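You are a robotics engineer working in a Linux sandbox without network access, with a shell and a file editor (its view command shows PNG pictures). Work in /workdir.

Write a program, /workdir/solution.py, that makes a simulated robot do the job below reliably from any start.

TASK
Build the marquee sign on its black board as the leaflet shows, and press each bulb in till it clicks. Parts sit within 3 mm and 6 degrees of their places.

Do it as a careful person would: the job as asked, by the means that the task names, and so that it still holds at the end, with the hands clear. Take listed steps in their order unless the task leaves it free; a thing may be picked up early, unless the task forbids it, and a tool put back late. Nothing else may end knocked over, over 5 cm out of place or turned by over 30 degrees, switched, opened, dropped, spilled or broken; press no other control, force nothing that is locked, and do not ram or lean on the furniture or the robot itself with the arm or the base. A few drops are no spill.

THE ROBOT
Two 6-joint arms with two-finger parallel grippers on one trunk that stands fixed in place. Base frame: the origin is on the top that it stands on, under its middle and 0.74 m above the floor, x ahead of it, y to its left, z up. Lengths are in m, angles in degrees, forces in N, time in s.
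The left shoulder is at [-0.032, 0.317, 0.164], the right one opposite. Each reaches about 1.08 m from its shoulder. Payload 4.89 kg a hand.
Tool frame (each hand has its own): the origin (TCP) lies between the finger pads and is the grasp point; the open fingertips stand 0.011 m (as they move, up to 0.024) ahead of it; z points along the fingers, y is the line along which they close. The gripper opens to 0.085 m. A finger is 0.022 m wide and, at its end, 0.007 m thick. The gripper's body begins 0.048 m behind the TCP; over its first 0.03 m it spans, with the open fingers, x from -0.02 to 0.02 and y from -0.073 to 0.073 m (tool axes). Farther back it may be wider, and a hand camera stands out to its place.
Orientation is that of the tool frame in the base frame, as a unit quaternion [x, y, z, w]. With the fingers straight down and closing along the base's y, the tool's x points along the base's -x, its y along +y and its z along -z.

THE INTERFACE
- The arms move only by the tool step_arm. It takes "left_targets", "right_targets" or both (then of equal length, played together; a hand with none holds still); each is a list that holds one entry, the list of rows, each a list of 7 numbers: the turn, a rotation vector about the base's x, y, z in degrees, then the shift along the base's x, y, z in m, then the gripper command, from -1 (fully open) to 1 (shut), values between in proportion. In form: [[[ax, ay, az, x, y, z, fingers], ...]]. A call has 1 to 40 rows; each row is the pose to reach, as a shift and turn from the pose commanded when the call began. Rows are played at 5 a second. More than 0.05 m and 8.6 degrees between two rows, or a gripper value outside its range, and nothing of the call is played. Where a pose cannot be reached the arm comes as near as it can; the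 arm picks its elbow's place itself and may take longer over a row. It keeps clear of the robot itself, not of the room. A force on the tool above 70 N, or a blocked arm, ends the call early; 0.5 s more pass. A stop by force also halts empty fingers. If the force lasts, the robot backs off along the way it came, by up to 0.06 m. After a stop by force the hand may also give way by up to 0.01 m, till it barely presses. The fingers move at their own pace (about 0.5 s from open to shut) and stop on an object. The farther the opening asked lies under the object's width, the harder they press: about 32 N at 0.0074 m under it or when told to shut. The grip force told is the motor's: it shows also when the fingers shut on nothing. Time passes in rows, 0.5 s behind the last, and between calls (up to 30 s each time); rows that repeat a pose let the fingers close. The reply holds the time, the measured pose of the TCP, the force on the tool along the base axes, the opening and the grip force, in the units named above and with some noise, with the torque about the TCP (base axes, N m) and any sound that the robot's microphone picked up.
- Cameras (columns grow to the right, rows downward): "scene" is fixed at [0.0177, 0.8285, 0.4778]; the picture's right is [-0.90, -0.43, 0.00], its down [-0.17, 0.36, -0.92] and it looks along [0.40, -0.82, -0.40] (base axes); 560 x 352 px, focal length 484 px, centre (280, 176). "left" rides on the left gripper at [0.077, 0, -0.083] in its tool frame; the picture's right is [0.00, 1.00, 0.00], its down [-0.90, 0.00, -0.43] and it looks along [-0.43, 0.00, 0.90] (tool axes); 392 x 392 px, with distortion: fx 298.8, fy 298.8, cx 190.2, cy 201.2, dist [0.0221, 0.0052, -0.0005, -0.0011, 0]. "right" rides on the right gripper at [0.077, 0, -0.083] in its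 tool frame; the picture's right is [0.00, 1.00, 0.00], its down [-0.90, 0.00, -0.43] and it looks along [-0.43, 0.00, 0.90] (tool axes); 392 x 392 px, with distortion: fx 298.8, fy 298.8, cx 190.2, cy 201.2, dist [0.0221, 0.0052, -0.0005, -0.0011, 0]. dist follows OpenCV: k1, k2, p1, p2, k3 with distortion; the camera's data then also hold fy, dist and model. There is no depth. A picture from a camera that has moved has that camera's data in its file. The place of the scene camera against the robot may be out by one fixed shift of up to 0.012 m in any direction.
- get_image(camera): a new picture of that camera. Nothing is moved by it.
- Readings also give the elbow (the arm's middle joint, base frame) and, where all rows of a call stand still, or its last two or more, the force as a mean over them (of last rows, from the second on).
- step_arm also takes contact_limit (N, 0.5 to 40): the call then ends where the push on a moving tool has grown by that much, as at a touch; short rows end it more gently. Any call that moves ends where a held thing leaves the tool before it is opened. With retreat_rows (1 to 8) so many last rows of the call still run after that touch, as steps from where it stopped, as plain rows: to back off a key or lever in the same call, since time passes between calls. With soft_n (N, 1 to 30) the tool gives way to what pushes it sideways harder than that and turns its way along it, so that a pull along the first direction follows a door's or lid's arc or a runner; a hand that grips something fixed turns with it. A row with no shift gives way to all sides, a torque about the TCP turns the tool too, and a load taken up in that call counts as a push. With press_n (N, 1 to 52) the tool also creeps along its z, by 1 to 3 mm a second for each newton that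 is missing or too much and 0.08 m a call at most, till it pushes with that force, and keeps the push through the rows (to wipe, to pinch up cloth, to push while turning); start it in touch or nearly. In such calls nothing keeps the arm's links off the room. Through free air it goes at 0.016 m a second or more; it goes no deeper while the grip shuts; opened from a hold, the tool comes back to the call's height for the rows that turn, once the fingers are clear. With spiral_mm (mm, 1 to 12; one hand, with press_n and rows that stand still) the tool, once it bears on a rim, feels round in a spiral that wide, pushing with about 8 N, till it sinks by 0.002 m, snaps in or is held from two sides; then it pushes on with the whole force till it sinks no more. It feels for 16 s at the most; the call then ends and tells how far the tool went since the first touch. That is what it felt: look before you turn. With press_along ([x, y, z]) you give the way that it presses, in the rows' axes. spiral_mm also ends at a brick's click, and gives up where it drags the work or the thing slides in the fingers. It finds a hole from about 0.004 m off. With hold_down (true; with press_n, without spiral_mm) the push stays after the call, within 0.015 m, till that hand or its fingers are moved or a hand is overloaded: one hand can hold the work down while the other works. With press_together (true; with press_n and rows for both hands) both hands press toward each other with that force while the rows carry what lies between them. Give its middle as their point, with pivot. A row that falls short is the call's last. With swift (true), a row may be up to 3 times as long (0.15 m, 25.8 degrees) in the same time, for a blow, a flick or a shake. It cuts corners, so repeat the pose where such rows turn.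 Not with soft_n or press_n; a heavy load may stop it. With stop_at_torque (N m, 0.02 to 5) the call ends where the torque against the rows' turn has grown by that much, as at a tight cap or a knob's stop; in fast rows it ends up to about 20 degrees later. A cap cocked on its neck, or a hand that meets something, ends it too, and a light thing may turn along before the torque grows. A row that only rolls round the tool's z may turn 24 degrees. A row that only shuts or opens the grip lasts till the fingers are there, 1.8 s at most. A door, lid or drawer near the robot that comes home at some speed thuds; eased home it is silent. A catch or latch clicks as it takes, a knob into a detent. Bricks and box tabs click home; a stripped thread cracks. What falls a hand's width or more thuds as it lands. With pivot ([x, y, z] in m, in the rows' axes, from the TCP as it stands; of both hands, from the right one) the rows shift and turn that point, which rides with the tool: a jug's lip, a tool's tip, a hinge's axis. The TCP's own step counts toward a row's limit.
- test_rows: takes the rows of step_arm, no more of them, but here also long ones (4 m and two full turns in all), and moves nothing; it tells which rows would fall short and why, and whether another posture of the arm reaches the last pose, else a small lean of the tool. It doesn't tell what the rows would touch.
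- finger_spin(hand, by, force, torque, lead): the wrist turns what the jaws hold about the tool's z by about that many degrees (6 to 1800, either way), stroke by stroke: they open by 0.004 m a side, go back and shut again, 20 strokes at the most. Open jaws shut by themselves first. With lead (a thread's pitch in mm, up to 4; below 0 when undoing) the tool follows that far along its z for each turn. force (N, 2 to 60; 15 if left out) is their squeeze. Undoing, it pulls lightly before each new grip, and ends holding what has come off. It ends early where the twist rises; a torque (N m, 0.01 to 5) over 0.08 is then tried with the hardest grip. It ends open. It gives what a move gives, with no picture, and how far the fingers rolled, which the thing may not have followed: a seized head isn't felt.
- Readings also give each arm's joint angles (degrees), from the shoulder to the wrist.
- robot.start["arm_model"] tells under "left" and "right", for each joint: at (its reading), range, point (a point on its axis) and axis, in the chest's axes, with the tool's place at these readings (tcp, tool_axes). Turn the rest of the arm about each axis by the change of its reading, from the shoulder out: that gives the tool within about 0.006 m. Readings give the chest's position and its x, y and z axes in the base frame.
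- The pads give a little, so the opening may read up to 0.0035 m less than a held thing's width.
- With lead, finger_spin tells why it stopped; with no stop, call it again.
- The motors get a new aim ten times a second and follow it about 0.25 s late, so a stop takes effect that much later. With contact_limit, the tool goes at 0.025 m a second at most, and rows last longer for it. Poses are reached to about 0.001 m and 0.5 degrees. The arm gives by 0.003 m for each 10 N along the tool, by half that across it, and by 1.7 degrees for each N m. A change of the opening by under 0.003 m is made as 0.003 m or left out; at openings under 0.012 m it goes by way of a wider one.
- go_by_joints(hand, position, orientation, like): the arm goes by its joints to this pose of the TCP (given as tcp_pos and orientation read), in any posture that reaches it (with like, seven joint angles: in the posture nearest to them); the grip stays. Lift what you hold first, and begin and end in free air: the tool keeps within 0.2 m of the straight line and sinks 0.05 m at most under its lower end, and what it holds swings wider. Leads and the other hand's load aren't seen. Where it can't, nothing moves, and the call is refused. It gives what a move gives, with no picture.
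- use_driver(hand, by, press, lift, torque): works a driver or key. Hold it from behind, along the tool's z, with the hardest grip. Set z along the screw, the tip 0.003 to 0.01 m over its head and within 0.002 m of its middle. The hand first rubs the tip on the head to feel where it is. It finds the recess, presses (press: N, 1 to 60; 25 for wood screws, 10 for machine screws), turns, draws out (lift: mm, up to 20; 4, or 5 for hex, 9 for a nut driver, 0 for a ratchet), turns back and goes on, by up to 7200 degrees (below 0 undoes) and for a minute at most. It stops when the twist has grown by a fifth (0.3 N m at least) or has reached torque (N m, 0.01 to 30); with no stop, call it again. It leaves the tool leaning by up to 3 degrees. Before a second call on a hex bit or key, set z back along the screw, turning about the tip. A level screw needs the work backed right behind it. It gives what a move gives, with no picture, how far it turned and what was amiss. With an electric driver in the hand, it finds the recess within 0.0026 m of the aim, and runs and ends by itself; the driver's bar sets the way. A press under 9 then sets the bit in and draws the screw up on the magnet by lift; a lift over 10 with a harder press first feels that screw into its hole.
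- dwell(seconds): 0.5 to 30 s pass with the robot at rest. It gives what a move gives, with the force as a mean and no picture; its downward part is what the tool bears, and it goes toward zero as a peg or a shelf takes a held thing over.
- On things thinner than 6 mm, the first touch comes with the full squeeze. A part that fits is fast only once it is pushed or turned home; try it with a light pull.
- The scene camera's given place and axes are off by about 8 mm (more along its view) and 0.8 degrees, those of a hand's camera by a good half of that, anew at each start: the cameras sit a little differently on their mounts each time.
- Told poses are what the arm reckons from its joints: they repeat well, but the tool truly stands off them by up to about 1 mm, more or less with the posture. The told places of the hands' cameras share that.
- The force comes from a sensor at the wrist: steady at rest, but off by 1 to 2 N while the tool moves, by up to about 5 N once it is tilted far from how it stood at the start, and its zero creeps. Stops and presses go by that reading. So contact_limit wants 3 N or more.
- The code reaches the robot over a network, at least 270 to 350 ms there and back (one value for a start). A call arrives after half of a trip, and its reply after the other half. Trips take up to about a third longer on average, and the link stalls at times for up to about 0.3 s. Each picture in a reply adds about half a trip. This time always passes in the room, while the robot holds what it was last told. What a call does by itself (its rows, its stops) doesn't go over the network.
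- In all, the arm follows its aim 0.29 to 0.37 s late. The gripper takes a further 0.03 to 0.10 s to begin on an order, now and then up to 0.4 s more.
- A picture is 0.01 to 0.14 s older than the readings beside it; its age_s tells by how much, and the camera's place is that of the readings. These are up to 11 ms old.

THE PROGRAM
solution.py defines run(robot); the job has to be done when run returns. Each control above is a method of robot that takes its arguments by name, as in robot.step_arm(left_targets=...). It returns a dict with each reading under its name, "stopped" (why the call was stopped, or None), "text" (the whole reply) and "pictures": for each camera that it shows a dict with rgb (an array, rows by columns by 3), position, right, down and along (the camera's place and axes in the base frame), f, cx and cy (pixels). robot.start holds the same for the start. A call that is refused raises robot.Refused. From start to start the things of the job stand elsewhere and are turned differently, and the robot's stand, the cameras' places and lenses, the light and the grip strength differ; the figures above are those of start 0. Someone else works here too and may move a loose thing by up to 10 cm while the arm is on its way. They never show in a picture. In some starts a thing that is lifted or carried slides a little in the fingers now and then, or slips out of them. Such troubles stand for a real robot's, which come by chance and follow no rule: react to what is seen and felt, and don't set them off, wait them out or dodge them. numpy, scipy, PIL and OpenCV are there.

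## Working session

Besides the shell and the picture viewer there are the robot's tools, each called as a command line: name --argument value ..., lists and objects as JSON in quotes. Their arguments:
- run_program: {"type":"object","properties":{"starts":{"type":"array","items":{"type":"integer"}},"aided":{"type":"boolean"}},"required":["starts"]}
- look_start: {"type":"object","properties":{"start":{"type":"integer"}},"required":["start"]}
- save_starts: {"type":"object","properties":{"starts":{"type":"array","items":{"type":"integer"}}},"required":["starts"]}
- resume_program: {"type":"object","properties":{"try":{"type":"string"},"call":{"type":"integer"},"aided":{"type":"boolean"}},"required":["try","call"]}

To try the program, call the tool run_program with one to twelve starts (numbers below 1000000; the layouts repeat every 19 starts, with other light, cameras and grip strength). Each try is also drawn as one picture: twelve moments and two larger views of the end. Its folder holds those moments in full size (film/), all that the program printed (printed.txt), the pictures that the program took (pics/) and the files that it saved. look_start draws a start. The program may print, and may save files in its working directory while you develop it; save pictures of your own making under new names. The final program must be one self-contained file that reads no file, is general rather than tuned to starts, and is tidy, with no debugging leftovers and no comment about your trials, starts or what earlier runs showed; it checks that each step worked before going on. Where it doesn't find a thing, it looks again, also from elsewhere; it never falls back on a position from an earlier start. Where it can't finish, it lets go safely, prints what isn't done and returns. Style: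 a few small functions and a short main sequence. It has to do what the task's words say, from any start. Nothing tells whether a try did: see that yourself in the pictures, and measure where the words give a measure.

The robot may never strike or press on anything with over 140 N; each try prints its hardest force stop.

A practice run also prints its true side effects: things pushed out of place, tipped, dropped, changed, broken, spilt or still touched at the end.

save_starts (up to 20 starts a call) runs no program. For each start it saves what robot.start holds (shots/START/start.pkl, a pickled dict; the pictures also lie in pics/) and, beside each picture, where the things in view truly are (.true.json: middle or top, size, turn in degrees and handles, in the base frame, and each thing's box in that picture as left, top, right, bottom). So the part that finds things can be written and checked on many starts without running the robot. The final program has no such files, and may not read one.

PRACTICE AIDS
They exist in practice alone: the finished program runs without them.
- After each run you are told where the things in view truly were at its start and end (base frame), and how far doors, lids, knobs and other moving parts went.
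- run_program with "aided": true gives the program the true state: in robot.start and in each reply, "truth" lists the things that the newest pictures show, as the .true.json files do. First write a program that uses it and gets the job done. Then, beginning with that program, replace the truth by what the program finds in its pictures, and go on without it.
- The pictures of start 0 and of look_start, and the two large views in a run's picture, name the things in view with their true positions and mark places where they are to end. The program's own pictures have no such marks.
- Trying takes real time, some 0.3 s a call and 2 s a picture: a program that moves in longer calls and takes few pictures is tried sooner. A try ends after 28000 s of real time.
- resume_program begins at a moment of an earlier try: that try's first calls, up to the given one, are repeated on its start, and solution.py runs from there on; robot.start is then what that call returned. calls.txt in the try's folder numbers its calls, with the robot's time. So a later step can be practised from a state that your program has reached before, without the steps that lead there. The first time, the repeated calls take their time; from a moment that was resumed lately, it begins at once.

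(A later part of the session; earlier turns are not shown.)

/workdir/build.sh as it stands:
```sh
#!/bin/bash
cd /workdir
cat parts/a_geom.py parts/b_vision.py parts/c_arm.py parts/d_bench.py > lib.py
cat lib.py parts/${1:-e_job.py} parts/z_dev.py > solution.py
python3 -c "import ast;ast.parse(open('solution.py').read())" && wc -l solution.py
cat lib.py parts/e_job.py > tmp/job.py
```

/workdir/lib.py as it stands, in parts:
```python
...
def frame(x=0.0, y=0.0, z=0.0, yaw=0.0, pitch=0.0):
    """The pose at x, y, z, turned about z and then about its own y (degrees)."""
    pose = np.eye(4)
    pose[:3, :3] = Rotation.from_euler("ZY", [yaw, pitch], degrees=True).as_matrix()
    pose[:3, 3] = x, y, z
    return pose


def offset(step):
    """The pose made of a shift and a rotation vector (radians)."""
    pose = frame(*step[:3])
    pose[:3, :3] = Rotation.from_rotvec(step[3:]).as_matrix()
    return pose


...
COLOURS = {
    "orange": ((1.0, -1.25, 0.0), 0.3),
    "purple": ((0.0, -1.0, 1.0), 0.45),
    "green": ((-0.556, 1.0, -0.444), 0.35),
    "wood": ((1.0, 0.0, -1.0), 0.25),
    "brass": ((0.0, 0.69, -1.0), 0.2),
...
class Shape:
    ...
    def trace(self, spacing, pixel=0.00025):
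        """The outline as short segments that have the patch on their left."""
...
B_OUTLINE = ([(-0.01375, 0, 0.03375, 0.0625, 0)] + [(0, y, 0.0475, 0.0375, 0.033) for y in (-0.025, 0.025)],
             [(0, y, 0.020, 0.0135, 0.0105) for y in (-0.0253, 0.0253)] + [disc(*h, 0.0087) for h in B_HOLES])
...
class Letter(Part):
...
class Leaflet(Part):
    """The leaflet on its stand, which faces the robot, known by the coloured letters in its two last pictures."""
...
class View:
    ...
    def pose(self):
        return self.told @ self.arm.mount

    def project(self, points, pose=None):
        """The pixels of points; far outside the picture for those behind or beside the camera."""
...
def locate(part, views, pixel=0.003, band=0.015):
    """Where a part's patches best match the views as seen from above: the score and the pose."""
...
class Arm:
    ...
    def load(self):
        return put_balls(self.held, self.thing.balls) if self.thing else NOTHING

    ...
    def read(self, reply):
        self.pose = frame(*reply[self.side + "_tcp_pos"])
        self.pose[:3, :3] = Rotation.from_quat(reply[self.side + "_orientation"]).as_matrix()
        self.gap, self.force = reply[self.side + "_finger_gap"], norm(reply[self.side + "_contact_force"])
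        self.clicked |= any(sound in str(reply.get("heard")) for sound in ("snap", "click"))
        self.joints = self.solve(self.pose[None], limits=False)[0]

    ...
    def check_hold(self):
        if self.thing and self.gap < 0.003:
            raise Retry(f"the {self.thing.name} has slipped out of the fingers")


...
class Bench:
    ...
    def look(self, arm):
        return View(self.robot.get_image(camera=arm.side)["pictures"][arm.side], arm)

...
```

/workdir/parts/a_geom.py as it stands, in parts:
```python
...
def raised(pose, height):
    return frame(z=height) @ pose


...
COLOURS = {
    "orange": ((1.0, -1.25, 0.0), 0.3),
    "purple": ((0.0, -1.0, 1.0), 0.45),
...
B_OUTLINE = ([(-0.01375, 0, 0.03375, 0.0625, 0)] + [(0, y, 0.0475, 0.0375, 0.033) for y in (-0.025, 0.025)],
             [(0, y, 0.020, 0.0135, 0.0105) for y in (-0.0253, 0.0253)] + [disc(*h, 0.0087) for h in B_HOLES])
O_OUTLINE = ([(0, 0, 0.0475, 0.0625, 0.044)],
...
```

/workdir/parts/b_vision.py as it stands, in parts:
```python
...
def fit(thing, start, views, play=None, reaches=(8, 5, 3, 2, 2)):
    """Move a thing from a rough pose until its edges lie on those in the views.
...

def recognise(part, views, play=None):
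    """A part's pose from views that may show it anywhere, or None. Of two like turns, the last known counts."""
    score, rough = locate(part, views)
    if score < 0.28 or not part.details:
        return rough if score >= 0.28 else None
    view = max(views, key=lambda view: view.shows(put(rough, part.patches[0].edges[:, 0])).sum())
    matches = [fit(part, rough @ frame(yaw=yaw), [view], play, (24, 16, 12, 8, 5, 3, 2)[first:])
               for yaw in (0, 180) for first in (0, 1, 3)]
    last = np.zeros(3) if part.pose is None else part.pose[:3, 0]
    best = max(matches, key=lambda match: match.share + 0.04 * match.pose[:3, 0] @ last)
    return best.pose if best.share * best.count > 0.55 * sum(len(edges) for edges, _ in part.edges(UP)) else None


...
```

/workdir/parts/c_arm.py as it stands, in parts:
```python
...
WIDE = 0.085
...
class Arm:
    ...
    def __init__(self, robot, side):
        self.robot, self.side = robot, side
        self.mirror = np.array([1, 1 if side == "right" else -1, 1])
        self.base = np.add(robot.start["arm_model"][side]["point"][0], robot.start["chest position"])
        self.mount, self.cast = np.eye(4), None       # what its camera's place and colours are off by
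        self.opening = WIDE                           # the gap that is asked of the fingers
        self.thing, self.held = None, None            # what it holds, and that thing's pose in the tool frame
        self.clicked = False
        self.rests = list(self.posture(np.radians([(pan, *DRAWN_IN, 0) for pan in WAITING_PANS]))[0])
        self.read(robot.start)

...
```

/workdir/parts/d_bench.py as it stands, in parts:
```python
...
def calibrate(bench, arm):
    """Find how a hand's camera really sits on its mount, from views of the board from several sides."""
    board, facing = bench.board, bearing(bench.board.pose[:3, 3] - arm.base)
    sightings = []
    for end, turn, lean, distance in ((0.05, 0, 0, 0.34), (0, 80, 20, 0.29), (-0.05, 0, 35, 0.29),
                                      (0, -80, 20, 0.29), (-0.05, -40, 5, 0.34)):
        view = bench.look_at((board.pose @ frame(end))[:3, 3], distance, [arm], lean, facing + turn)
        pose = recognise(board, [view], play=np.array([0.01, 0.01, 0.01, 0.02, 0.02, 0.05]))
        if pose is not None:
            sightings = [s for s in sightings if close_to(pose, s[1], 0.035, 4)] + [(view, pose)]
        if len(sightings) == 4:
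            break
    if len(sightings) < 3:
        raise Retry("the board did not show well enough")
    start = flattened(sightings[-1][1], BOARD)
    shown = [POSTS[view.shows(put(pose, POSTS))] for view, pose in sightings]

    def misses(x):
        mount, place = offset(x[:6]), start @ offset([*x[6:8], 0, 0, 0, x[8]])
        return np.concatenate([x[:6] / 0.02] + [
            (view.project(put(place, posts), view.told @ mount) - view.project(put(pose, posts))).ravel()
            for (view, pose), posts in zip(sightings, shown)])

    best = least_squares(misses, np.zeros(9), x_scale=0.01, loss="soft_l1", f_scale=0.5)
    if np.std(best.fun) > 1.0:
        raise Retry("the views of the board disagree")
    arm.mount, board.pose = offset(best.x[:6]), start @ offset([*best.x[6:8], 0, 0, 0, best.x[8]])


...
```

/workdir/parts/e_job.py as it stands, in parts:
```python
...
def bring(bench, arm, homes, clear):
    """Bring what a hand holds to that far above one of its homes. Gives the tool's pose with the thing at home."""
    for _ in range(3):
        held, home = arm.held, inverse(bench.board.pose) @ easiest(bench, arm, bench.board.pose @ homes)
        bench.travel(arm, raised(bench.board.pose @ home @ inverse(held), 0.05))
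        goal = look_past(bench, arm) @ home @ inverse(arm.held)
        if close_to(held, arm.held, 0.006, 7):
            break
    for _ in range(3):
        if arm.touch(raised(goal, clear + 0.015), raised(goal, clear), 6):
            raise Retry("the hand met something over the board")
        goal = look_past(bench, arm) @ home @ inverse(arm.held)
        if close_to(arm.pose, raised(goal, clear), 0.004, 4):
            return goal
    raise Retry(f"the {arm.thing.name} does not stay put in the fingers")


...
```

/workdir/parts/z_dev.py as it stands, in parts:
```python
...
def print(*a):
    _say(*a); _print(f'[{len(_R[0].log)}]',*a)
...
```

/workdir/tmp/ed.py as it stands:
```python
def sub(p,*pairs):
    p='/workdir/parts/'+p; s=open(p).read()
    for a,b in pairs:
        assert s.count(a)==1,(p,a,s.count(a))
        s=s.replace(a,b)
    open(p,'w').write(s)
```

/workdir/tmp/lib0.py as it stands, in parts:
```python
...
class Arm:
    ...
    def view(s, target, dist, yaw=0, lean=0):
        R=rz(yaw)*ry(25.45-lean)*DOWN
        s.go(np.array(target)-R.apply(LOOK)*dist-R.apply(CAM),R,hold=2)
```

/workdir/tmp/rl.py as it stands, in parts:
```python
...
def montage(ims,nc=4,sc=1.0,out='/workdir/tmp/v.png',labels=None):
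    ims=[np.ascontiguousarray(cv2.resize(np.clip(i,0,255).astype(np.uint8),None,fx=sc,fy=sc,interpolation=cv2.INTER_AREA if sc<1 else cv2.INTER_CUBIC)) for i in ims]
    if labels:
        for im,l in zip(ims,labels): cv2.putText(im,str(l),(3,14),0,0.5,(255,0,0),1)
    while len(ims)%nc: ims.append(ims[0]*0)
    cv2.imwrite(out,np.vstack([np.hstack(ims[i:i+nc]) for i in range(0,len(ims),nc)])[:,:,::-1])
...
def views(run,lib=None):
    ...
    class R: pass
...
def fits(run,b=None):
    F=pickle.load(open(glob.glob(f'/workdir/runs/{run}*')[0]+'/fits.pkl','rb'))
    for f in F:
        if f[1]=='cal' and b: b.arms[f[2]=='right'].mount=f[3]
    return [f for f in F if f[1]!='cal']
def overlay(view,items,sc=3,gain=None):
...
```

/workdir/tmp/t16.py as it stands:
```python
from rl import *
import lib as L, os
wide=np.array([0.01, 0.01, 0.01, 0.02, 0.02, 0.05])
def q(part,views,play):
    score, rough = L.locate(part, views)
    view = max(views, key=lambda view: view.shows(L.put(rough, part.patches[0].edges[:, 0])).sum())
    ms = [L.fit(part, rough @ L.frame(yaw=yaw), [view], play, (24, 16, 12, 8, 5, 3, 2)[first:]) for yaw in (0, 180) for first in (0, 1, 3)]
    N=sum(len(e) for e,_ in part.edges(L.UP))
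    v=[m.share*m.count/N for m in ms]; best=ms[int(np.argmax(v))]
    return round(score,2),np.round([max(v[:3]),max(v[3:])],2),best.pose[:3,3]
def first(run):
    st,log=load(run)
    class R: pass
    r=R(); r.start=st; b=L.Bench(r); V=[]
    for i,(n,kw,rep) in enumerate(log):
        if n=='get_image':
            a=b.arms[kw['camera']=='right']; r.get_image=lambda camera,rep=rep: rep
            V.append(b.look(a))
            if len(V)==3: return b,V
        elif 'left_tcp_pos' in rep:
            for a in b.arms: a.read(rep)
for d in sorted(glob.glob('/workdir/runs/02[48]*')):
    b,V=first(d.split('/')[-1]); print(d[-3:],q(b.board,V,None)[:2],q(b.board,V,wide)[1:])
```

```bash
cd /workdir/tmp; cat > ed9.py <<'E'
from ed import sub
sub('c_arm.py',
('''        self.opening = WIDE   ''','''        self.doubt = np.array([0.01, 0.01, 0.01, 0.02, 0.02, 0.05])     # the play of what it sees till that is known
        self.opening = WIDE   '''))
sub('b_vision.py',
('def recognise(part, views, play=None):','def recognise(part, views):'),
('''    matches = [fit(part, rough @ frame(yaw=yaw), [view], play,''','''    play = np.maximum(part.play, view.arm.doubt)
    matches = [fit(part, rough @ frame(yaw=yaw), [view], play,'''))
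sub('d_bench.py',
('recognise(board, [view], play=np.array([0.01, 0.01, 0.01, 0.02, 0.02, 0.05]))','recognise(board, [view])'),
('''    arm.mount, board.pose = offset(best.x[:6]), start @ offset([*best.x[6:8], 0, 0, 0, best.x[8]])
''','''    arm.mount, arm.doubt = offset(best.x[:6]), 0.0
    board.pose = start @ offset([*best.x[6:8], 0, 0, 0, best.x[8]])
'''))
E
python3 ed9.py; cd ..; ./build.sh; cd runs; for s in 148 150 151; do echo == $s; grep -B7 -A9 "Trouble" 028_start$s/trace.txt | cut -c1-150; done
```

```text
1449 solution.py
== 148
[280]    stop:  | heard snap
[280]    press 19  from 4.3 to -0.0 lateral [-0.2  0.1] gap 0.0252 clicked True
[280] let_go [0.3766 0.0568 0.0549] [77.5 -0.7  0. ] gap 0.0252
[282] set_bulb 10
[284]    track rack share 1.00 n 65 moved [-1.1  0.1 -0. ] [-0.   0.  -0.1]
[284] take bulb right ease 0.0042 w 0.0260 sp 0.012 at [ 0.4815 -0.2136  0.0121] [-128.6   82.    -0. ] known 2
[287]    take bulb share 0.97 n 71 moved [-0.  -0.7 -0.1] [-0.1  0.1 -0.2]
[290] Trouble: there is no room to put the bulb.
[290] recover 
[291] lay_down right
[293] let_go [ 0.3934 -0.3735  0.0314] [-118.5   81.9    2.6] gap 0.0248
[297]    track board share 0.97 n 271 moved [ 0.2 -0.6  0.3] [ 0. -0. -0.]
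[299]    track rack share 1.00 n 206 moved [ 1.1 -0.6 -0.2] [-0.  -0.   0.1]
[299] set_bulb 10
[301]    track rack share 1.00 n 130 moved [-0.3 -0.3 -0.4] [-0. -0. -0.]
[301] take bulb right ease 0.0046 w 0.0256 sp 0.012 at [ 0.395  -0.3749  0.0299] [-119.1   82.     0. ] known 2
[303]    take bulb share 0.90 n 73 moved [-0.  -0.2 -0.2] [-0.2  0.1  0.1]
== 150
[302] let_go [0.171  0.0056 0.0545] [109.3  -0.4   0.2] gap 0.0252
[304] set_bulb 10
[306]    track rack share 1.00 n 68 moved [-0.  -0.9  0. ] [0.  0.  0.1]
[306] take bulb right ease 0.0056 w 0.0430 sp 0.012 at [ 0.2309 -0.1289  0.0119] [-14.7  82.   -0. ] known 2
[308]    take bulb share 0.90 n 71 moved [-0.2 -0.  -0.1] [ 0.1  0.  -0.6]
[311] lay_down right
[312]    stop: stopped in row 4 (right hand): the held thing left the tool; the commanded pose is now the measured one | heard None
[312] Trouble: the bulb has slipped out of the fingers.
[312] recover 
[314]    track board share 0.96 n 288 moved [ 0.7  0.7 -0.1] [ 0.  -0.  -0.1]
[316]    track rack share 1.00 n 205 moved [ 0.6  0.7 -0.4] [-0.  -0.  -0.1]
[316] set_bulb 10
[318]    track rack share 1.00 n 125 moved [-0.5 -0.1 -0.4] [ 0. -0.  0.]
[318] take bulb left ease 0.0043 w 0.0256 sp 0.012 at [ 0.2708 -0.1919  0.0301] [94.6 82.  -0. ] known 2
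[323]    take bulb share 0.97 n 73 moved [ 1.1 -0.4 -0.1] [ 0.1 -0.   0.4]
[328]    look_past bulb share 0.98 n 54 moved [ 0.4 -0.  -1.2] [-0.3 -1.5 -0. ]
[328]    look_past board share 0.82 n 130 moved [ 0.4 -0.4  0. ] [ 0.2 -0.1  0.3]
== 151
[337] take bulb right ease 0.0054 w 0.0250 sp 0.012 at [ 0.3799 -0.4582  0.0121] [-142.9   82.     0. ] known 3
[339]    take bulb share 0.87 n 63 moved [ 0.3 -0.2  0.1] [0.1 0.1 1. ]
[342] lay_down right
[344] let_go [ 0.3575 -0.3015  0.0292] [-88.9  82.1  -0.3] gap 0.0248
[348]    track rack share 1.00 n 147 moved [ 0.2 -1.3 -1.2] [ 0.   0.  -0.8]
[348] take bulb right ease 0.0046 w 0.0256 sp 0.012 at [ 0.3563 -0.3015  0.03  ] [-89.7  82.   -0. ] known 3
[351]    take bulb share 0.34 n 73 moved [ 0.  -0.2 -2.9] [ -3.5  -1.7 -16.2]
[351] Trouble: the bulb is no longer where it was.
[351] recover 
[353]    track board share 0.98 n 318 moved [-0.8  2.4  1. ] [0.1 0.  0.1]
[355]    track rack share 1.00 n 206 moved [ 2.9  0.4 -0.2] [ 0.  -0.  -0.1]
[355] set_bulb 9
[357]    track rack share 1.00 n 135 moved [-0.2 -0.8 -0. ] [0. 0. 0.]
[357] take bulb right ease 0.0028 w 0.0256 sp 0.012 at [ 0.359  -0.3021  0.0301] [-89.3  82.    0. ] known 3
[359]    take bulb share 0.92 n 73 moved [ 0.5 -1.4  0. ] [-0.2  0.1  0.5]
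[365]    look_past bulb share 0.96 n 55 moved [-0.7 -2.  -1.8] [-1.2  1.6  0.1]
[365]    look_past board share 0.79 n 148 moved [ 0.4 -2.4  1.1] [ 0.1 -0.2 -0.1]
```

```bash
cd /workdir/runs; for s in 155 156 158; do echo == $s; grep -B10 -A9 "Trouble" 028_start$s/trace.txt | cut -c1-150; done; grep -c "heard snap" 028*/trace.txt
```

```text
== 155
[39]    look_past board share 0.92 n 51 moved [0.1 0.2 0.1] [ 0.1  0.  -0. ]
[40] let_go [0.3939 0.0954 0.0344] [-91.9   0.2   0.1] gap 0.0248
[44]    track orange letter share 0.67 n 218 moved [-0.3 -0.2 -0.1] [-0.5  0.2 -0.4]
[44]    track board share 0.97 n 370 moved [ 0.2 -0.2  0.3] [ 0. -0. -0.]
[46]    track purple letter share 0.99 n 191 moved [2.6 0.6 1.2] [ 0.2 -0.7  0.1]
[46] take purple letter right ease 0.0041 w 0.0290 sp 0.012 at [0.126  0.2457 0.0232] [-1.  -9.5  0.9] known 12
[53]    take purple letter share 0.82 n 158 moved [-1.3 -0.3  0.6] [-0.6  0.9 -0.2]
[58]    look_past purple letter share 0.86 n 105 moved [ 0.4 -1.2 -0.1] [-0.1 -0.6  0. ]
[58]    look_past board share 0.91 n 137 moved [-0.6 -0.3 -0.3] [-0.  -0.1 -0. ]
[59]    stop: stopped in row 7 (right hand): the held thing left the tool; the commanded pose is now the measured one | heard None
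[59] Trouble: the hand met something over the board.
[59] recover 
[61]    track board share 1.00 n 586 moved [-0.1 -0.9  0.2] [-0. -0.  0.]
[63]    track rack share 1.00 n 205 moved [-0.4  0.2 -0.2] [-0.  0.  0.]
[65]    track purple letter share 0.99 n 191 moved [-0.8 -0.3 -4. ] [ 0.5 -0.5  0.7]
[65]    track board share 0.98 n 505 moved [-0.1  0.4  0. ] [-0. -0. -0.]
[67]    track green letter share 0.98 n 191 moved [ 0.7 -0.3  1.6] [-0.6  0.4  0.2]
[67] take green letter right ease 0.0053 w 0.0290 sp 0.012 at [0.3738 0.4127 0.0275] [89.9 -0.3  0.1] known 12
[72]    take green letter share 0.87 n 159 moved [-0.4 -0.6  1.4] [-0.5  0.3 -0. ]
[77]    look_past green letter share 0.81 n 106 moved [ 0.3 -0.8 -0.2] [ 0.3 -0.7  0.1]
== 156
[340]    look_past board share 0.71 n 101 moved [-0.1 -0.3 -0.5] [ 0. -0. -0.]
[342]    press 12  from 10.0 to 3.8 lateral [0.5 0.1] gap 0.0252 clicked False
[343]    stop:  | heard snap
[343]    press 19  from 3.8 to -0.3 lateral [ 0.3 -0.1] gap 0.0252 clicked True
[343] let_go [ 0.1645 -0.0043  0.0542] [-155.1   -0.1   -0.1] gap 0.0252
[345] set_bulb 11
[347]    track rack share 0.94 n 77 moved [-0.7 -0.3 -0.1] [-0.  0.  0.]
[349]    track rack share 0.92 n 76 moved [-0.3  0.   0. ] [-0.   0.  -0.1]
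[349] take bulb right ease 0.0034 w 0.0430 sp 0.012 at [ 0.4838 -0.3728  0.012 ] [79.4 82.  -0. ] known 1
[351]    take bulb share 0.58 n 70 moved [-0.   0.3  0. ] [ 0.2  0.7 -5.2]
[351] Trouble: there is no room for the fingers round the bulb.
[351] recover 
[353]    track board share 0.95 n 281 moved [0.6 1.1 0.1] [ 0.  -0.   0.2]
[355]    track rack share 0.99 n 206 moved [ 1.1  0.  -0.5] [ 0.  -0.   0.1]
[355] set_bulb 11
[357]    track rack share 0.95 n 103 moved [-0.4  0.1 -0.5] [-0.   0.  -0.1]
[357] roll_out [ 0.4841 -0.3725  0.0121] [73.6 82.  -0. ]
[363]    track rack share 1.00 n 90 moved [ 0.  -0.1 -0.6] [-0.  0.  0.]
[363] take bulb right ease 0.0052 w 0.0250 sp 0.012 at [ 0.4981 -0.3786  0.012 ] [61.3 82.  -0. ] known 1
[365]    take bulb share 0.75 n 70 moved [-0.1 -0.  -0.2] [ 0.  -0.1  0.4]
== 158
[167]    look_past bulb share 0.89 n 54 moved [-0.7  0.4 -2.6] [-0.   0.1  0. ]
[167]    look_past board share 0.76 n 194 moved [-0.7 -1.2 -0.4] [ 0.1 -0.   0. ]
[169]    look_past bulb share 0.95 n 55 moved [-0.1  0.6  0.1] [-2.5  0.7 -0. ]
[169]    look_past board share 0.72 n 184 moved [ 0.1  0.2 -0.2] [0. 0. 0.]
[171]    press 12  from 8.0 to 5.3 lateral [-0.2  0.1] gap 0.0253 clicked False
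[172]    press 19  from 5.3 to 3.9 lateral [0.2 0.5] gap 0.0253 clicked False
[173]    press 23  from 3.9 to 3.4 lateral [0.4 0.4] gap 0.0253 clicked False
[174]    press 21  from 3.4 to 2.7 lateral [0.6 1.2] gap 0.0253 clicked False
[175]    press 21  from 2.7 to 2.1 lateral [0.2 0.4] gap 0.0253 clicked False
[175] let_go [0.3322 0.0368 0.057 ] [61.8 -0.4 -0.1] gap 0.0253
[177] Trouble: the bulb did not click.
[177] recover 
[179]    track board share 0.97 n 439 moved [ 0.4 -0.3  0.3] [ 0.  -0.   0.1]
[181]    track rack share 0.99 n 184 moved [ 0.4 -0.6 -0. ] [ 0.  -0.   0.1]
[181] set_bulb 4
[181] push_on_globe 4
[184]    stop:  | heard snap
[184]    press 32  from 3.4 to -0.6 lateral [1.4 2.1] gap 0.0 clicked True
[185] set_bulb 5
[187]    track rack share 0.92 n 72 moved [0.3 0.5 0.1] [-0. -0.  0.]
028_start148/trace.txt:12
028_start149/trace.txt:12
028_start150/trace.txt:12
028_start151/trace.txt:12
028_start152/trace.txt:12
028_start155/trace.txt:12
028_start156/trace.txt:12
028_start157/trace.txt:12
028_start158/trace.txt:12
028_start159/trace.txt:12
028_start160/trace.txt:12
028_start161/trace.txt:0
```

```bash
cd /workdir/tmp; cat > t17.py <<'E'
from rl import *
import re
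for d in sorted(glob.glob('/workdir/runs/02[1348]*')):
    T=open(d+'/trace.txt').read()
    def mv(pat):
        m=re.findall(pat+r' share ([\d.]+) n (\d+) moved \[([^\]]*)\]',T)
        return np.array([[float(s),*map(float,v.split())] for s,n,v in m if int(n)>60]).reshape(-1,4)
    B=mv('look_past board'); R=mv('track rack'); K=mv('take bulb')
    if not len(B) or not len(K): continue
    cal=re.findall(r'\[(\d+)\] cal (\w+) \[([^\]]*)\]',T)
    n=np.linalg.norm
    print(d[-3:],'board max %.1f minshare %.2f'%(n(B[:,1:3],axis=1).max(),B[:,0].min()),'rack max %.1f min %.2f'%(n(R[:,1:3],axis=1).max(),R[:,0].min()),'take max %.1f min %.2f'%(n(K[:,1:3],axis=1).max(),K[:,0].min()),[(c[0],c[1][0]) for c in cal])
E
python3 t17.py; head -12 ../runs/028_start151/trace.txt
```

```text
119 board max 1.3 minshare 0.60 rack max 3.6 min 0.97 take max 1.0 min 0.61 [('17', 'r'), ('26', 'l')]
120 board max 2.1 minshare 0.61 rack max 4.0 min 0.89 take max 1.4 min 0.65 [('17', 'r'), ('26', 'l')]
121 board max 1.1 minshare 0.62 rack max 0.9 min 0.95 take max 0.3 min 0.65 [('17', 'r'), ('26', 'l')]
122 board max 0.9 minshare 0.51 rack max 3.7 min 0.92 take max 0.5 min 0.83 [('17', 'r'), ('26', 'l')]
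123 board max 2.0 minshare 0.29 rack max 4.1 min 0.57 take max 1.2 min 0.71 [('17', 'r'), ('26', 'l')]
124 board max 1.2 minshare 0.44 rack max 3.9 min 0.97 take max 0.7 min 0.77 [('19', 'r'), ('28', 'l')]
125 board max 1.1 minshare 0.62 rack max 3.8 min 0.94 take max 0.9 min 0.61 [('17', 'r'), ('26', 'l')]
126 board max 1.7 minshare 0.58 rack max 2.7 min 0.56 take max 1.3 min 0.59 [('17', 'r'), ('26', 'l')]
127 board max 1.4 minshare 0.59 rack max 2.3 min 0.72 take max 1.2 min 0.72 [('17', 'r'), ('26', 'l')]
128 board max 1.9 minshare 0.58 rack max 2.4 min 0.85 take max 1.5 min 0.63 [('17', 'r'), ('26', 'l')]
129 board max 1.9 minshare 0.66 rack max 2.5 min 0.96 take max 1.6 min 0.77 [('17', 'r'), ('26', 'l')]
130 board max 2.5 minshare 0.63 rack max 2.9 min 0.99 take max 2.2 min 0.73 [('17', 'r'), ('26', 'l')]
131 board max 2.0 minshare 0.61 rack max 2.9 min 0.70 take max 0.9 min 0.60 [('17', 'r'), ('26', 'l')]
132 board max 2.3 minshare 0.52 rack max 3.4 min 0.97 take max 2.1 min 0.66 [('17', 'r'), ('28', 'l')]
133 board max 2.2 minshare 0.49 rack max 3.2 min 0.91 take max 1.4 min 0.79 [('17', 'r'), ('26', 'l')]
134 board max 1.6 minshare 0.62 rack max 2.2 min 0.88 take max 1.4 min 0.72 [('17', 'r'), ('26', 'l')]
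135 board max 2.2 minshare 0.51 rack max 3.7 min 0.89 take max 2.5 min 0.42 [('17', 'r'), ('26', 'l')]
136 board max 1.2 minshare 0.65 rack max 2.2 min 0.98 take max 1.1 min 0.68 [('17', 'r'), ('26', 'l')]
137 board max 1.8 minshare 0.47 rack max 2.1 min 0.84 take max 0.8 min 0.69 [('17', 'r'), ('26', 'l')]
147 board max 1.1 minshare 0.61 rack max 2.3 min 0.93 take max 1.0 min 0.73 [('17', 'r'), ('26', 'l')]
138 board max 1.6 minshare 0.61 rack max 1.1 min 0.97 take max 0.5 min 0.61 [('17', 'r'), ('26', 'l')]
139 board max 3.3 minshare 0.61 rack max 2.2 min 0.91 take max 1.7 min 0.69 [('17', 'r'), ('26', 'l')]
140 board max 1.4 minshare 0.68 rack max 2.0 min 1.00 take max 2.0 min 0.71 [('17', 'r'), ('26', 'l')]
141 board max 2.5 minshare 0.47 rack max 2.8 min 0.96 take max 1.3 min 0.68 [('17', 'r'), ('26', 'l')]
142 board max 2.4 minshare 0.63 rack max 4.3 min 0.02 take max 1.7 min 0.71 [('17', 'r'), ('26', 'l')]
143 board max 1.4 minshare 0.53 rack max 2.6 min 0.81 take max 0.9 min 0.66 [('19', 'r'), ('28', 'l')]
144 board max 1.5 minshare 0.65 rack max 0.6 min 0.97 take max 1.6 min 0.58 [('17', 'r'), ('26', 'l')]
145 board max 1.0 minshare 0.59 rack max 3.4 min 0.57 take max 1.5 min 0.61 [('17', 'r'), ('26', 'l')]
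146 board max 1.3 minshare 0.58 rack max 3.6 min 0.93 take max 1.1 min 0.70 [('17', 'r'), ('26', 'l')]
153 board max 1.1 minshare 0.51 rack max 3.2 min 0.84 take max 0.8 min 0.66 [('17', 'r'), ('26', 'l')]
154 board max 2.3 minshare 0.40 rack max 4.9 min 0.48 take max 0.7 min 0.57 [('17', 'r'), ('26', 'l')]
166 board max 2.6 minshare 0.58 rack max 4.3 min 0.89 take max 1.4 min 0.49 [('25', 'r'), ('34', 'l')]
148 board max 0.7 minshare 0.62 rack max 2.4 min 0.89 take max 1.1 min 0.80 [('17', 'r'), ('26', 'l')]
149 board max 2.1 minshare 0.52 rack max 3.4 min 0.93 take max 2.7 min 0.73 [('17', 'r'), ('26', 'l')]
150 board max 2.0 minshare 0.46 rack max 3.1 min 0.95 take max 1.5 min 0.75 [('17', 'r'), ('26', 'l')]
151 board max 2.4 minshare 0.55 rack max 3.6 min 0.75 take max 2.8 min 0.34 [('17', 'r'), ('28', 'l')]
152 board max 2.1 minshare 0.48 rack max 2.4 min 0.88 take max 0.4 min 0.70 [('17', 'r'), ('26', 'l')]
155 board max 1.5 minshare 0.64 rack max 1.3 min 0.96 take max 1.7 min 0.67 [('17', 'r'), ('26', 'l')]
156 board max 2.3 minshare 0.49 rack max 1.4 min 0.89 take max 1.2 min 0.58 [('17', 'r'), ('26', 'l')]
157 board max 1.7 minshare 0.64 rack max 2.5 min 0.97 take max 0.9 min 0.71 [('17', 'r'), ('26', 'l')]
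158 board max 1.4 minshare 0.63 rack max 3.9 min 0.49 take max 0.8 min 0.67 [('17', 'r'), ('26', 'l')]
159 board max 1.1 minshare 0.66 rack max 1.2 min 0.99 take max 0.9 min 0.70 [('17', 'r'), ('26', 'l')]
160 board max 2.1 minshare 0.50 rack max 1.6 min 0.98 take max 1.0 min 0.77 [('19', 'r'), ('28', 'l')]
[8] find board [ 0.3181 -0.0055  0.017 ] [86.3  0.   0. ]
[8] find leaflet [ 0.467 -0.018  0.041] [0. 0. 0.]
[17] cal right [0.0007 0.0032 0.0009] [-1.1  0.1  0.1] board [ 0.3168 -0.0065  0.017 ] [87.  0.  0.]
[28] cal left [-0.0027  0.0007  0.0005] [-0.3  0.2  0.2] board [ 0.3172 -0.0071  0.017 ] [86.7  0.   0. ]
[28] find leaflet [ 0.464 -0.018  0.041] [0. 0. 0.]
[28] find rack [ 0.3009 -0.3323  0.018 ] [0.2 0.  0. ]
[28] find orange letter [0.3633 0.252  0.0317] [-94.6   1.6  -2.6]
[28] find purple letter [0.2075 0.2627 0.0257] [85.8  0.   0.2]
[28] find green letter [0.3101 0.4295 0.0258] [-153.5    0.6   -0.4]
[28] survey bulbs 12 upright 4
[30]    track orange letter share 0.83 n 218 moved [-0.3 -0.5 -3.1] [-0.8 -3.   0.2]
[30] take orange letter left ease 0.0054 w 0.0250 sp 0.012 at [0.3631 0.2515 0.0285] [-94.3   1.1   0.4] known 12
```

```bash
cd /workdir/tmp; cat > t18.py <<'E'
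from rl import *
import lib as L
exec(open('t16.py').read().split('for d in')[0].split('import lib as L, os')[1])
for d in sorted(glob.glob('/workdir/runs/02[348]*')):
    run=d.split('/')[-1]; b,V=first(run)
    s0=L.locate(b.leaflet,V)[0]; singles=[round(L.locate(b.leaflet,[v])[0],2) for v in V[:2]]
    fits(run,b)
    out=[q(p,V,None) for p in (b.rack,*b.letters)]
    print(d[-3:],round(V[0].light),V[0].arm.cast.round(2),'leaf',round(s0,2),singles,[(float(o[0]),float(o[1].max())) for o in out])
E
python3 t18.py
```

```text
129 122 [1.06 1.02 0.91] leaf 0.41 [0.19, 0.21] [(0.81, 1.0), (0.63, 0.53), (0.52, 0.87), (0.83, 0.97)]
130 109 [1.01 1.02 0.97] leaf 0.44 [0.17, 0.34] [(0.82, 1.0), (0.74, 0.66), (0.8, 0.94), (0.65, 0.71)]
131 123 [1.02 1.02 0.95] leaf 0.46 [0.18, 0.44] [(0.85, 1.0), (0.74, 0.69), (0.86, 1.0), (0.75, 0.9)]
132 114 [1.05 1.03 0.91] leaf 0.39 [0.15, 0.38] [(0.77, 1.0), (0.73, 0.78), (0.76, 1.0), (0.82, 0.99)]
133 127 [1.02 1.02 0.96] leaf 0.41 [0.18, 0.31] [(0.79, 1.0), (0.73, 0.72), (0.69, 0.92), (0.71, 0.73)]
134 140 [1.02 1.02 0.96] leaf 0.42 [0.16, 0.39] [(0.82, 0.99), (0.75, 0.7), (0.8, 1.0), (0.59, 0.82)]
135 139 [1.01 1.04 0.95] leaf 0.44 [0.2, 0.43] [(0.76, 0.83), (0.81, 0.76), (0.85, 1.0), (0.56, 0.59)]
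136 126 [1.02 1.02 0.95] leaf 0.42 [0.18, 0.42] [(0.83, 1.0), (0.73, 0.72), (0.62, 1.0), (0.83, 0.97)]
137 96 [1.03 1.03 0.94] leaf 0.39 [0.16, 0.29] [(0.81, 0.99), (0.75, 0.7), (0.76, 0.99), (0.83, 0.94)]
147 113 [1.04 1.02 0.94] leaf 0.4 [0.18, 0.27] [(0.81, 0.98), (0.75, 0.7), (0.59, 0.93), (0.81, 0.96)]
138 119 [1.05 1.02 0.93] leaf 0.44 [0.18, 0.44] [(0.83, 0.98), (0.74, 0.7), (0.81, 0.99), (0.48, 0.42)]
139 124 [1.04 1.03 0.93] leaf 0.44 [0.19, 0.44] [(0.81, 0.98), (0.75, 0.7), (0.83, 0.98), (0.64, 0.75)]
140 121 [1.   1.01 0.98] leaf 0.43 [0.17, 0.38] [(0.86, 1.0), (0.76, 0.71), (0.79, 0.95), (0.82, 0.92)]
141 131 [1.   1.02 0.98] leaf 0.44 [0.17, 0.42] [(0.84, 1.0), (0.77, 0.72), (0.81, 0.99), (0.67, 0.84)]
142 125 [1.06 1.02 0.92] leaf 0.45 [0.19, 0.44] [(0.81, 0.9), (0.79, 0.65), (0.84, 0.94), (0.5, 0.45)]
143 123 [1.06 1.02 0.92] leaf 0.47 [0.17, 0.47] [(0.81, 0.98), (0.78, 0.65), (0.81, 1.0), (0.42, 0.56)]
144 131 [1.02 1.02 0.96] leaf 0.42 [0.19, 0.41] [(0.82, 0.99), (0.73, 0.65), (0.81, 0.94), (0.82, 0.82)]
145 136 [1.   1.03 0.97] leaf 0.42 [0.18, 0.39] [(0.84, 1.0), (0.75, 0.83), (0.7, 1.0), (0.68, 0.9)]
146 115 [1.03 1.03 0.94] leaf 0.4 [0.16, 0.3] [(0.82, 1.0), (0.74, 0.77), (0.75, 0.98), (0.67, 0.74)]
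153 138 [1.08 1.01 0.91] leaf 0.44 [0.16, 0.41] [(0.8, 0.99), (0.75, 0.61), (0.79, 1.0), (0.59, 0.74)]
154 111 [1.02 1.02 0.96] leaf 0.44 [0.2, 0.44] [(0.78, 0.83), (0.79, 0.62), (0.82, 0.99), (0.57, 0.61)]
166 105 [1.04 1.02 0.93] leaf 0.33 [0.17, 0.28] [(0.79, 0.98), (0.74, 0.61), (0.57, 0.86), (0.81, 0.95)]
148 113 [1.05 1.02 0.94] leaf 0.41 [0.18, 0.21] [(0.81, 1.0), (0.64, 0.52), (0.52, 0.8), (0.82, 0.85)]
149 117 [0.96 1.04 1.  ] leaf 0.44 [0.17, 0.36] [(0.8, 1.0), (0.75, 0.89), (0.79, 1.0), (0.64, 0.78)]
150 114 [1.04 1.01 0.94] leaf 0.44 [0.19, 0.44] [(0.85, 1.0), (0.72, 0.65), (0.84, 1.0), (0.74, 0.91)]
151 117 [1.04 1.02 0.93] leaf 0.44 [0.16, 0.39] [(0.81, 1.0), (0.72, 0.72), (0.76, 1.0), (0.82, 0.95)]
152 115 [1.02 1.03 0.95] leaf 0.43 [0.18, 0.33] [(0.83, 1.0), (0.74, 0.75), (0.7, 0.99), (0.72, 0.9)]
155 123 [1.02 1.03 0.95] leaf 0.43 [0.18, 0.42] [(0.81, 1.0), (0.73, 0.72), (0.58, 0.9), (0.83, 0.97)]
156 126 [1.04 1.02 0.94] leaf 0.37 [0.16, 0.29] [(0.81, 0.99), (0.75, 0.65), (0.77, 1.0), (0.85, 1.0)]
157 118 [1.01 1.03 0.96] leaf 0.43 [0.17, 0.43] [(0.83, 1.0), (0.74, 0.7), (0.81, 0.95), (0.47, 0.4)]
158 137 [1.03 1.02 0.94] leaf 0.46 [0.18, 0.45] [(0.84, 0.97), (0.73, 0.73), (0.83, 1.0), (0.65, 0.73)]
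159 121 [0.98 1.03 0.98] leaf 0.44 [0.17, 0.39] [(0.8, 1.0), (0.76, 0.83), (0.8, 1.0), (0.83, 0.98)]
160 105 [0.98 1.04 0.98] leaf 0.47 [0.18, 0.46] [(0.86, 1.0), (0.77, 0.83), (0.81, 1.0), (0.69, 0.92)]
161 109 [1.04 1.02 0.94] leaf 0.44 [0.19, 0.45] [(0.78, 0.47), (0.79, 0.67), (0.81, 0.95), (0.46, 0.43)]
```

```bash
cd /workdir/tmp; grep -h "track orange" ../runs/02[1348]*/trace.txt | awk '{print $6}' | sort | uniq -c | awk '{printf "%s:%s ",$2,$1}'; echo; grep -h "track purple\|track green" ../runs/02[1348]*/trace.txt | awk '{print $6}' | sort | uniq -c | awk '{printf "%s:%s ",$2,$1}'; cat > t19.py <<'E'
from rl import *
import lib as L
ims=[]
for run in ('028_start155','027_start142'):
    b,V=views(run); F=[f for f in fits(run,b) if f[1]=='track' and 'orange' in f[2]]
    for f in (F[0],F[-1]):
        v=[v for v in V if v.call==f[0]-1][0]
        im=overlay(v,[(b.letters[0],f[4])],sc=3); c=(v.project(f[4][None,:3,3])[0]*3).astype(int)
        im=cv2.copyMakeBorder(im,320,320,320,320,0); ims.append(im[c[1]:c[1]+640,c[0]:c[0]+640]); print(f[5])
montage(ims,2,0.9)
E
python3 t19.py
```

```text
0.10:1 0.55:1 0.56:1 0.58:2 0.59:1 0.60:4 0.61:5 0.62:1 0.63:2 0.64:3 0.65:2 0.66:2 0.67:5 0.68:2 0.69:4 0.70:1 0.71:1 0.72:1 0.73:1 0.74:1 0.75:1 0.77:2 0.78:1 0.79:4 0.80:12 0.81:8 0.82:3 0.83:8 0.84:2 0.85:1 0.86:1 0.88:1 0.89:1 0.90:2 0.91:1 
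0.05:2 0.06:1 0.07:1 0.12:1 0.85:2 0.87:1 0.88:1 0.89:1 0.90:3 0.91:6 0.92:6 0.93:8 0.94:12 0.95:14 0.96:14 0.97:30 0.98:25 0.99:43 1.00:11 0.7981651376146789
0.6697247706422018
0.7431192660550459
0.5779816513761468
```

View /workdir/tmp/v.png

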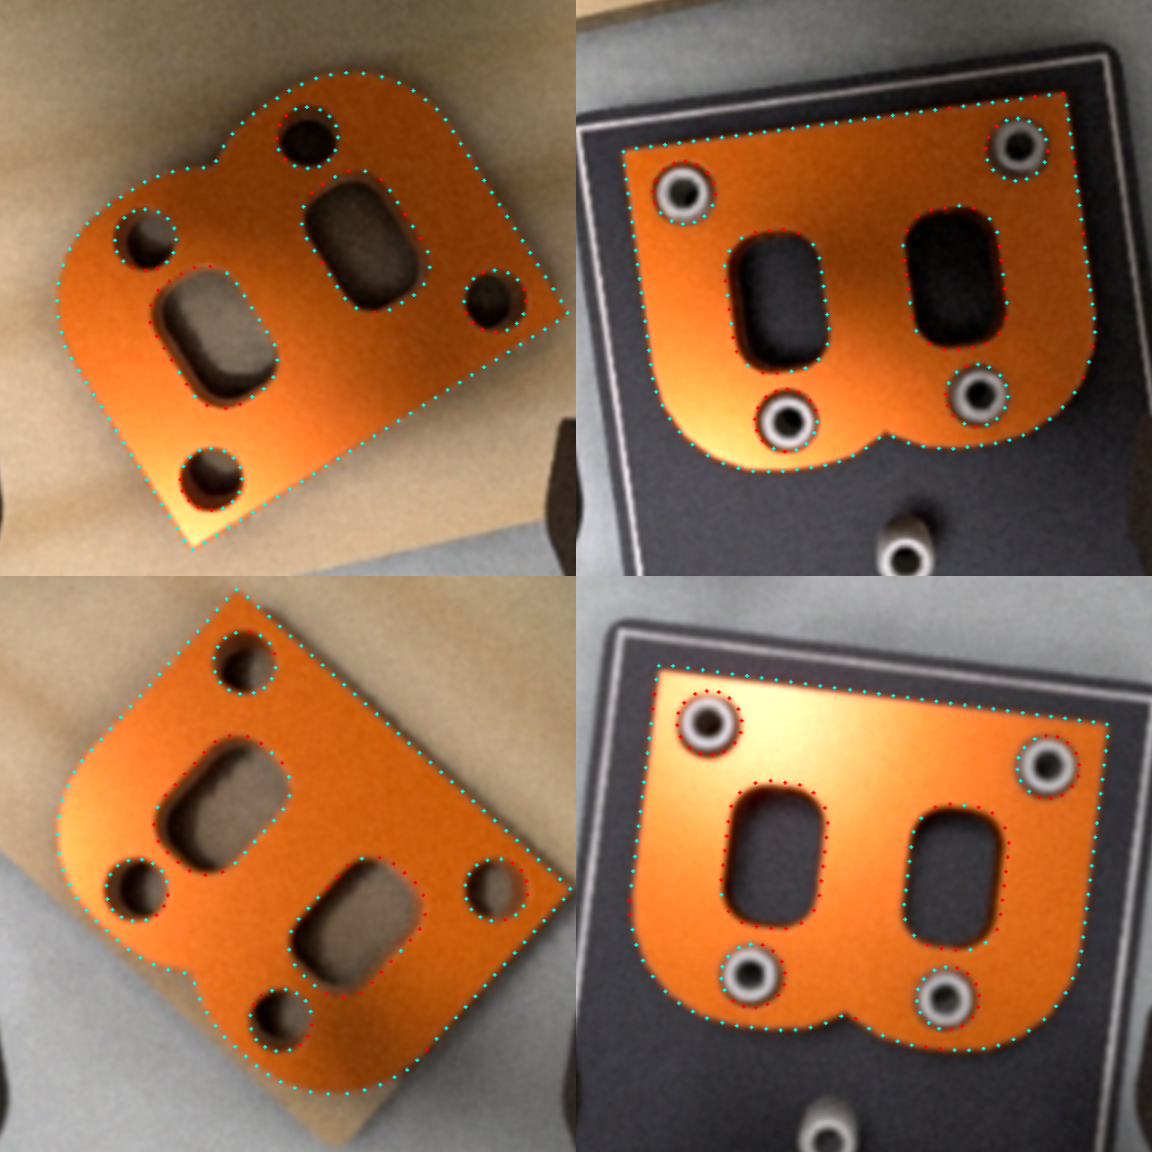

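```bash
cd /workdir/tmp; cat > t20.py <<'E'
from rl import *
import lib as L
S=[]
for d in sorted(glob.glob('/workdir/runs/02[48]*')):
    run=d.split('/')[-1]; st,log=load(run)
    class R: pass
    r=R(); r.start=st; b=L.Bench(r)
    F=[f for f in fits(run,b) if 'orange' in f[2] and f[5]>0.3]; calls={f[0]-1:f for f in F}; first=[]
    for i,(n,kw,rep) in enumerate(log[:110]):
        if n=='get_image':
            a=b.arms[kw['camera']=='right']; r.get_image=lambda camera,rep=rep: rep
            if i in calls or len(first)<3:
                v=b.look(a); v.arm=type('A',(),{})(); 
                import types; v.arm=types.SimpleNamespace(mount=a.mount,doubt=0.0)
                if len(first)<3: first.append(v)
                else: S.append((run,calls[i][1],v,calls[i][4]))
        elif 'left_tcp_pos' in rep:
            for a in b.arms: a.read(rep)
    S.append((run,'first',first,None))
pickle.dump(S,open('orange.pkl','wb')); print(len(S))
E
python3 t20.py; cat > t21.py <<'E'
from rl import *
import lib as L
S=pickle.load(open('orange.pkl','rb'))
def ev(tag):
    B=L.Letter('orange'); out={}
    for run,who,v,p in S:
        if who=='first': continue
        m=L.fit(B,p,[v],None,(4,3,2,2)); key=who+(' on' if who=='track' and p[2,3]>0.032 else '')
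        out.setdefault(key,[]).append((m.share,m.pose[2,3]))
    print(tag,{k:(np.min(x,0)[0].round(2).item(),np.mean(x,0)[0].round(2).item()) for k,x in out.items()},'z on',np.mean(out['track on'],0)[1].round(4),np.std(out['track on'],0)[1].round(4))
if __name__=='__main__':
  for w in ((1,-1.25,0),(1,-0.6,-0.6),(1,-0.3,-1),(1,0,-1),(0.7,0.2,-1.2),(0,0,0)):
    L.COLOURS['orange']=(w,0.3); ev(w)
E
python3 t21.py
```

```text
141
(1, -1.25, 0) {'track': (0.77, 0.82), 'take': (0.73, 0.81), 'look_past': (0.57, 0.71), 'track on': (0.54, 0.65)} z on 0.0346 0.0005
(1, -0.6, -0.6) {'track': (0.85, 0.91), 'take': (0.79, 0.88), 'look_past': (0.63, 0.78), 'track on': (0.67, 0.78)} z on 0.034 0.0004
(1, -0.3, -1) {'track': (0.84, 0.9), 'take': (0.77, 0.88), 'look_past': (0.61, 0.78), 'track on': (0.65, 0.75)} z on 0.0338 0.0004
(1, 0, -1) {'track': (0.89, 0.94), 'take': (0.84, 0.93), 'look_past': (0.6, 0.79), 'track on': (0.77, 0.89)} z on 0.0338 0.0003
(0.7, 0.2, -1.2) {'track': (0.85, 0.89), 'take': (0.76, 0.88), 'look_past': (0.66, 0.79), 'track on': (0.64, 0.75)} z on 0.0336 0.0004
(0, 0, 0) {'track': (0.84, 0.91), 'take': (0.82, 0.92), 'look_past': (0.58, 0.75), 'track on': (0.74, 0.85)} z on 0.0335 0.0003
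```

```bash
cd /workdir/tmp; cat > t22.py <<'E'
from t21 import *
L.COLOURS['orange']=((1,0,-1),1.0)
for hx,hy,r,yc in ((0.02,0.0135,0.0105,0.0253),(0.0197,0.0132,0.0105,0.0253),(0.0195,0.013,0.0105,0.025),(0.0197,0.0132,0.0095,0.0253),(0.0197,0.0132,0.0115,0.0253),(0.0197,0.0132,0.0105,0.025)):
    L.B_OUTLINE=(L.B_OUTLINE[0],[(0,y,hx,hy,r) for y in (-yc,yc)]+L.B_OUTLINE[1][2:]); ev((hx,hy,r,yc))
F=[(run,v) for run,who,v,p in S if who=='first'][::2]
for w,t in (((1,-1.25,0),0.3),((1,0,-1),0.85),((1,0,-1),1.0),((1,0,-1),1.15)):
    L.COLOURS['orange']=(w,t); B=L.Letter('orange'); Lf=L.Leaflet()
    a=[L.locate(B,v) for _,v in F]; c=[L.locate(Lf,v) for _,v in F]
    print(w,t,np.round([x[0] for x in a],2),np.round([x[0] for x in c],2), np.round([x[1][1,3] for x in a],2)[:4])
E
python3 t22.py
```

```text
(0.02, 0.0135, 0.0105, 0.0253) {'track': (0.89, 0.94), 'take': (0.84, 0.93), 'look_past': (0.6, 0.79), 'track on': (0.77, 0.89)} z on 0.0338 0.0003
(0.0197, 0.0132, 0.0105, 0.0253) {'track': (0.94, 0.98), 'take': (0.91, 0.98), 'look_past': (0.7, 0.88), 'track on': (0.85, 0.97)} z on 0.0338 0.0003
(0.0195, 0.013, 0.0105, 0.025) {'track': (0.96, 0.99), 'take': (0.91, 0.96), 'look_past': (0.67, 0.82), 'track on': (0.91, 0.99)} z on 0.0339 0.0002
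(0.0197, 0.0132, 0.0095, 0.0253) {'track': (0.9, 0.96), 'take': (0.91, 0.97), 'look_past': (0.71, 0.85), 'track on': (0.81, 0.94)} z on 0.0338 0.0003
(0.0197, 0.0132, 0.0115, 0.0253) {'track': (0.94, 0.98), 'take': (0.88, 0.94), 'look_past': (0.71, 0.86), 'track on': (0.88, 0.98)} z on 0.0339 0.0003
(0.0197, 0.0132, 0.0105, 0.025) {'track': (0.94, 0.98), 'take': (0.92, 0.98), 'look_past': (0.7, 0.87), 'track on': (0.87, 0.97)} z on 0.0339 0.0002
(1, -1.25, 0) 0.3 [0.74 0.76 0.78 0.73 0.75 0.79 0.64 0.72 0.73 0.75 0.73 0.77] [0.45 0.44 0.44 0.43 0.41 0.45 0.47 0.46 0.44 0.44 0.44 0.47] [0.32 0.3  0.39 0.28]
(1, 0, -1) 0.85 [0.74 0.76 0.78 0.74 0.75 0.8  0.66 0.73 0.73 0.76 0.74 0.76] [0.42 0.4  0.41 0.4  0.38 0.42 0.45 0.43 0.42 0.41 0.4  0.45] [0.32 0.3  0.39 0.28]
(1, 0, -1) 1.0 [0.77 0.79 0.8  0.77 0.77 0.82 0.66 0.74 0.76 0.77 0.76 0.79] [0.37 0.36 0.37 0.36 0.35 0.38 0.42 0.39 0.38 0.38 0.36 0.41] [0.32 0.3  0.39 0.28]
(1, 0, -1) 1.15 [0.79 0.81 0.81 0.8  0.78 0.83 0.63 0.72 0.78 0.77 0.77 0.81] [0.31 0.29 0.3  0.29 0.29 0.32 0.35 0.33 0.33 0.32 0.31 0.35] [0.32 0.3  0.39 0.28]
```

```bash
cd /workdir/tmp; cat > t22.py <<'E'
from t21 import *
L.COLOURS['orange']=((1,0,-1),1.0)
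L.B_OUTLINE=(L.B_OUTLINE[0],[(0,y,0.0196,0.0131,0.0105) for y in (-0.0251,0.0251)]+L.B_OUTLINE[1][2:]); ev('')
F=[(run,v) for run,who,v,p in S if who=='first']
for w,t in (((1,-1.25,0),0.3),((1,0,-1),0.7),((1,0,-1),0.8)):
    L.COLOURS['orange']=(w,t); B=L.Letter('orange'); Lf=L.Leaflet()
    a=[L.locate(B,v) for _,v in F]; c=[L.locate(Lf,v) for _,v in F]
    print(w,t,np.round([x[0] for x in a],2),np.round([x[0] for x in c],2),sep='\n')
E
python3 t22.py
```

```text
 {'track': (0.95, 0.98), 'take': (0.94, 0.98), 'look_past': (0.69, 0.87), 'track on': (0.91, 0.99)} z on 0.0339 0.0002
(1, -1.25, 0)
0.3
[0.75 0.76 0.77 0.78 0.79 0.8  0.74 0.76 0.76 0.76 0.8  0.75 0.65 0.76 0.73 0.73 0.74 0.74 0.76 0.75 0.74 0.77 0.78 0.8 ]
[0.45 0.45 0.44 0.44 0.44 0.49 0.43 0.44 0.41 0.44 0.45 0.42 0.47 0.45 0.46 0.43 0.44 0.47 0.44 0.43 0.44 0.45 0.47 0.44]
(1, 0, -1)
0.7
[0.71 0.72 0.73 0.74 0.76 0.75 0.71 0.73 0.72 0.75 0.78 0.72 0.67 0.72 0.72 0.69 0.7  0.7  0.74 0.71 0.72 0.73 0.73 0.79]
[0.45 0.45 0.44 0.44 0.44 0.49 0.43 0.45 0.41 0.44 0.46 0.43 0.47 0.45 0.46 0.43 0.44 0.48 0.44 0.43 0.44 0.46 0.48 0.44]
(1, 0, -1)
0.8
[0.73 0.75 0.76 0.76 0.78 0.78 0.73 0.75 0.75 0.76 0.8  0.74 0.67 0.75 0.73 0.72 0.73 0.73 0.76 0.74 0.74 0.76 0.76 0.8 ]
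[0.43 0.43 0.41 0.42 0.42 0.47 0.41 0.43 0.39 0.42 0.43 0.41 0.46 0.43 0.45 0.41 0.43 0.46 0.42 0.41 0.42 0.43 0.46 0.42]
```

```bash
cd /workdir/tmp; cat > ed9.py <<'E'
from ed import sub
sub('a_geom.py',
('"orange": ((1.0, -1.25, 0.0), 0.3),','"orange": ((1.0, 0.0, -1.0), 0.75),'),
('[(0, y, 0.020, 0.0135, 0.0105) for y in (-0.0253, 0.0253)]','[(0, y, 0.0196, 0.0131, 0.0105) for y in (-0.025, 0.025)]'))
sub('e_job.py',
('''raised(goal, clear), 6):
            raise''','''raised(goal, clear), 6):
            arm.check_hold()
            raise'''))
E
python3 ed9.py; cd ..; ./build.sh
```

```text
1450 solution.py
```

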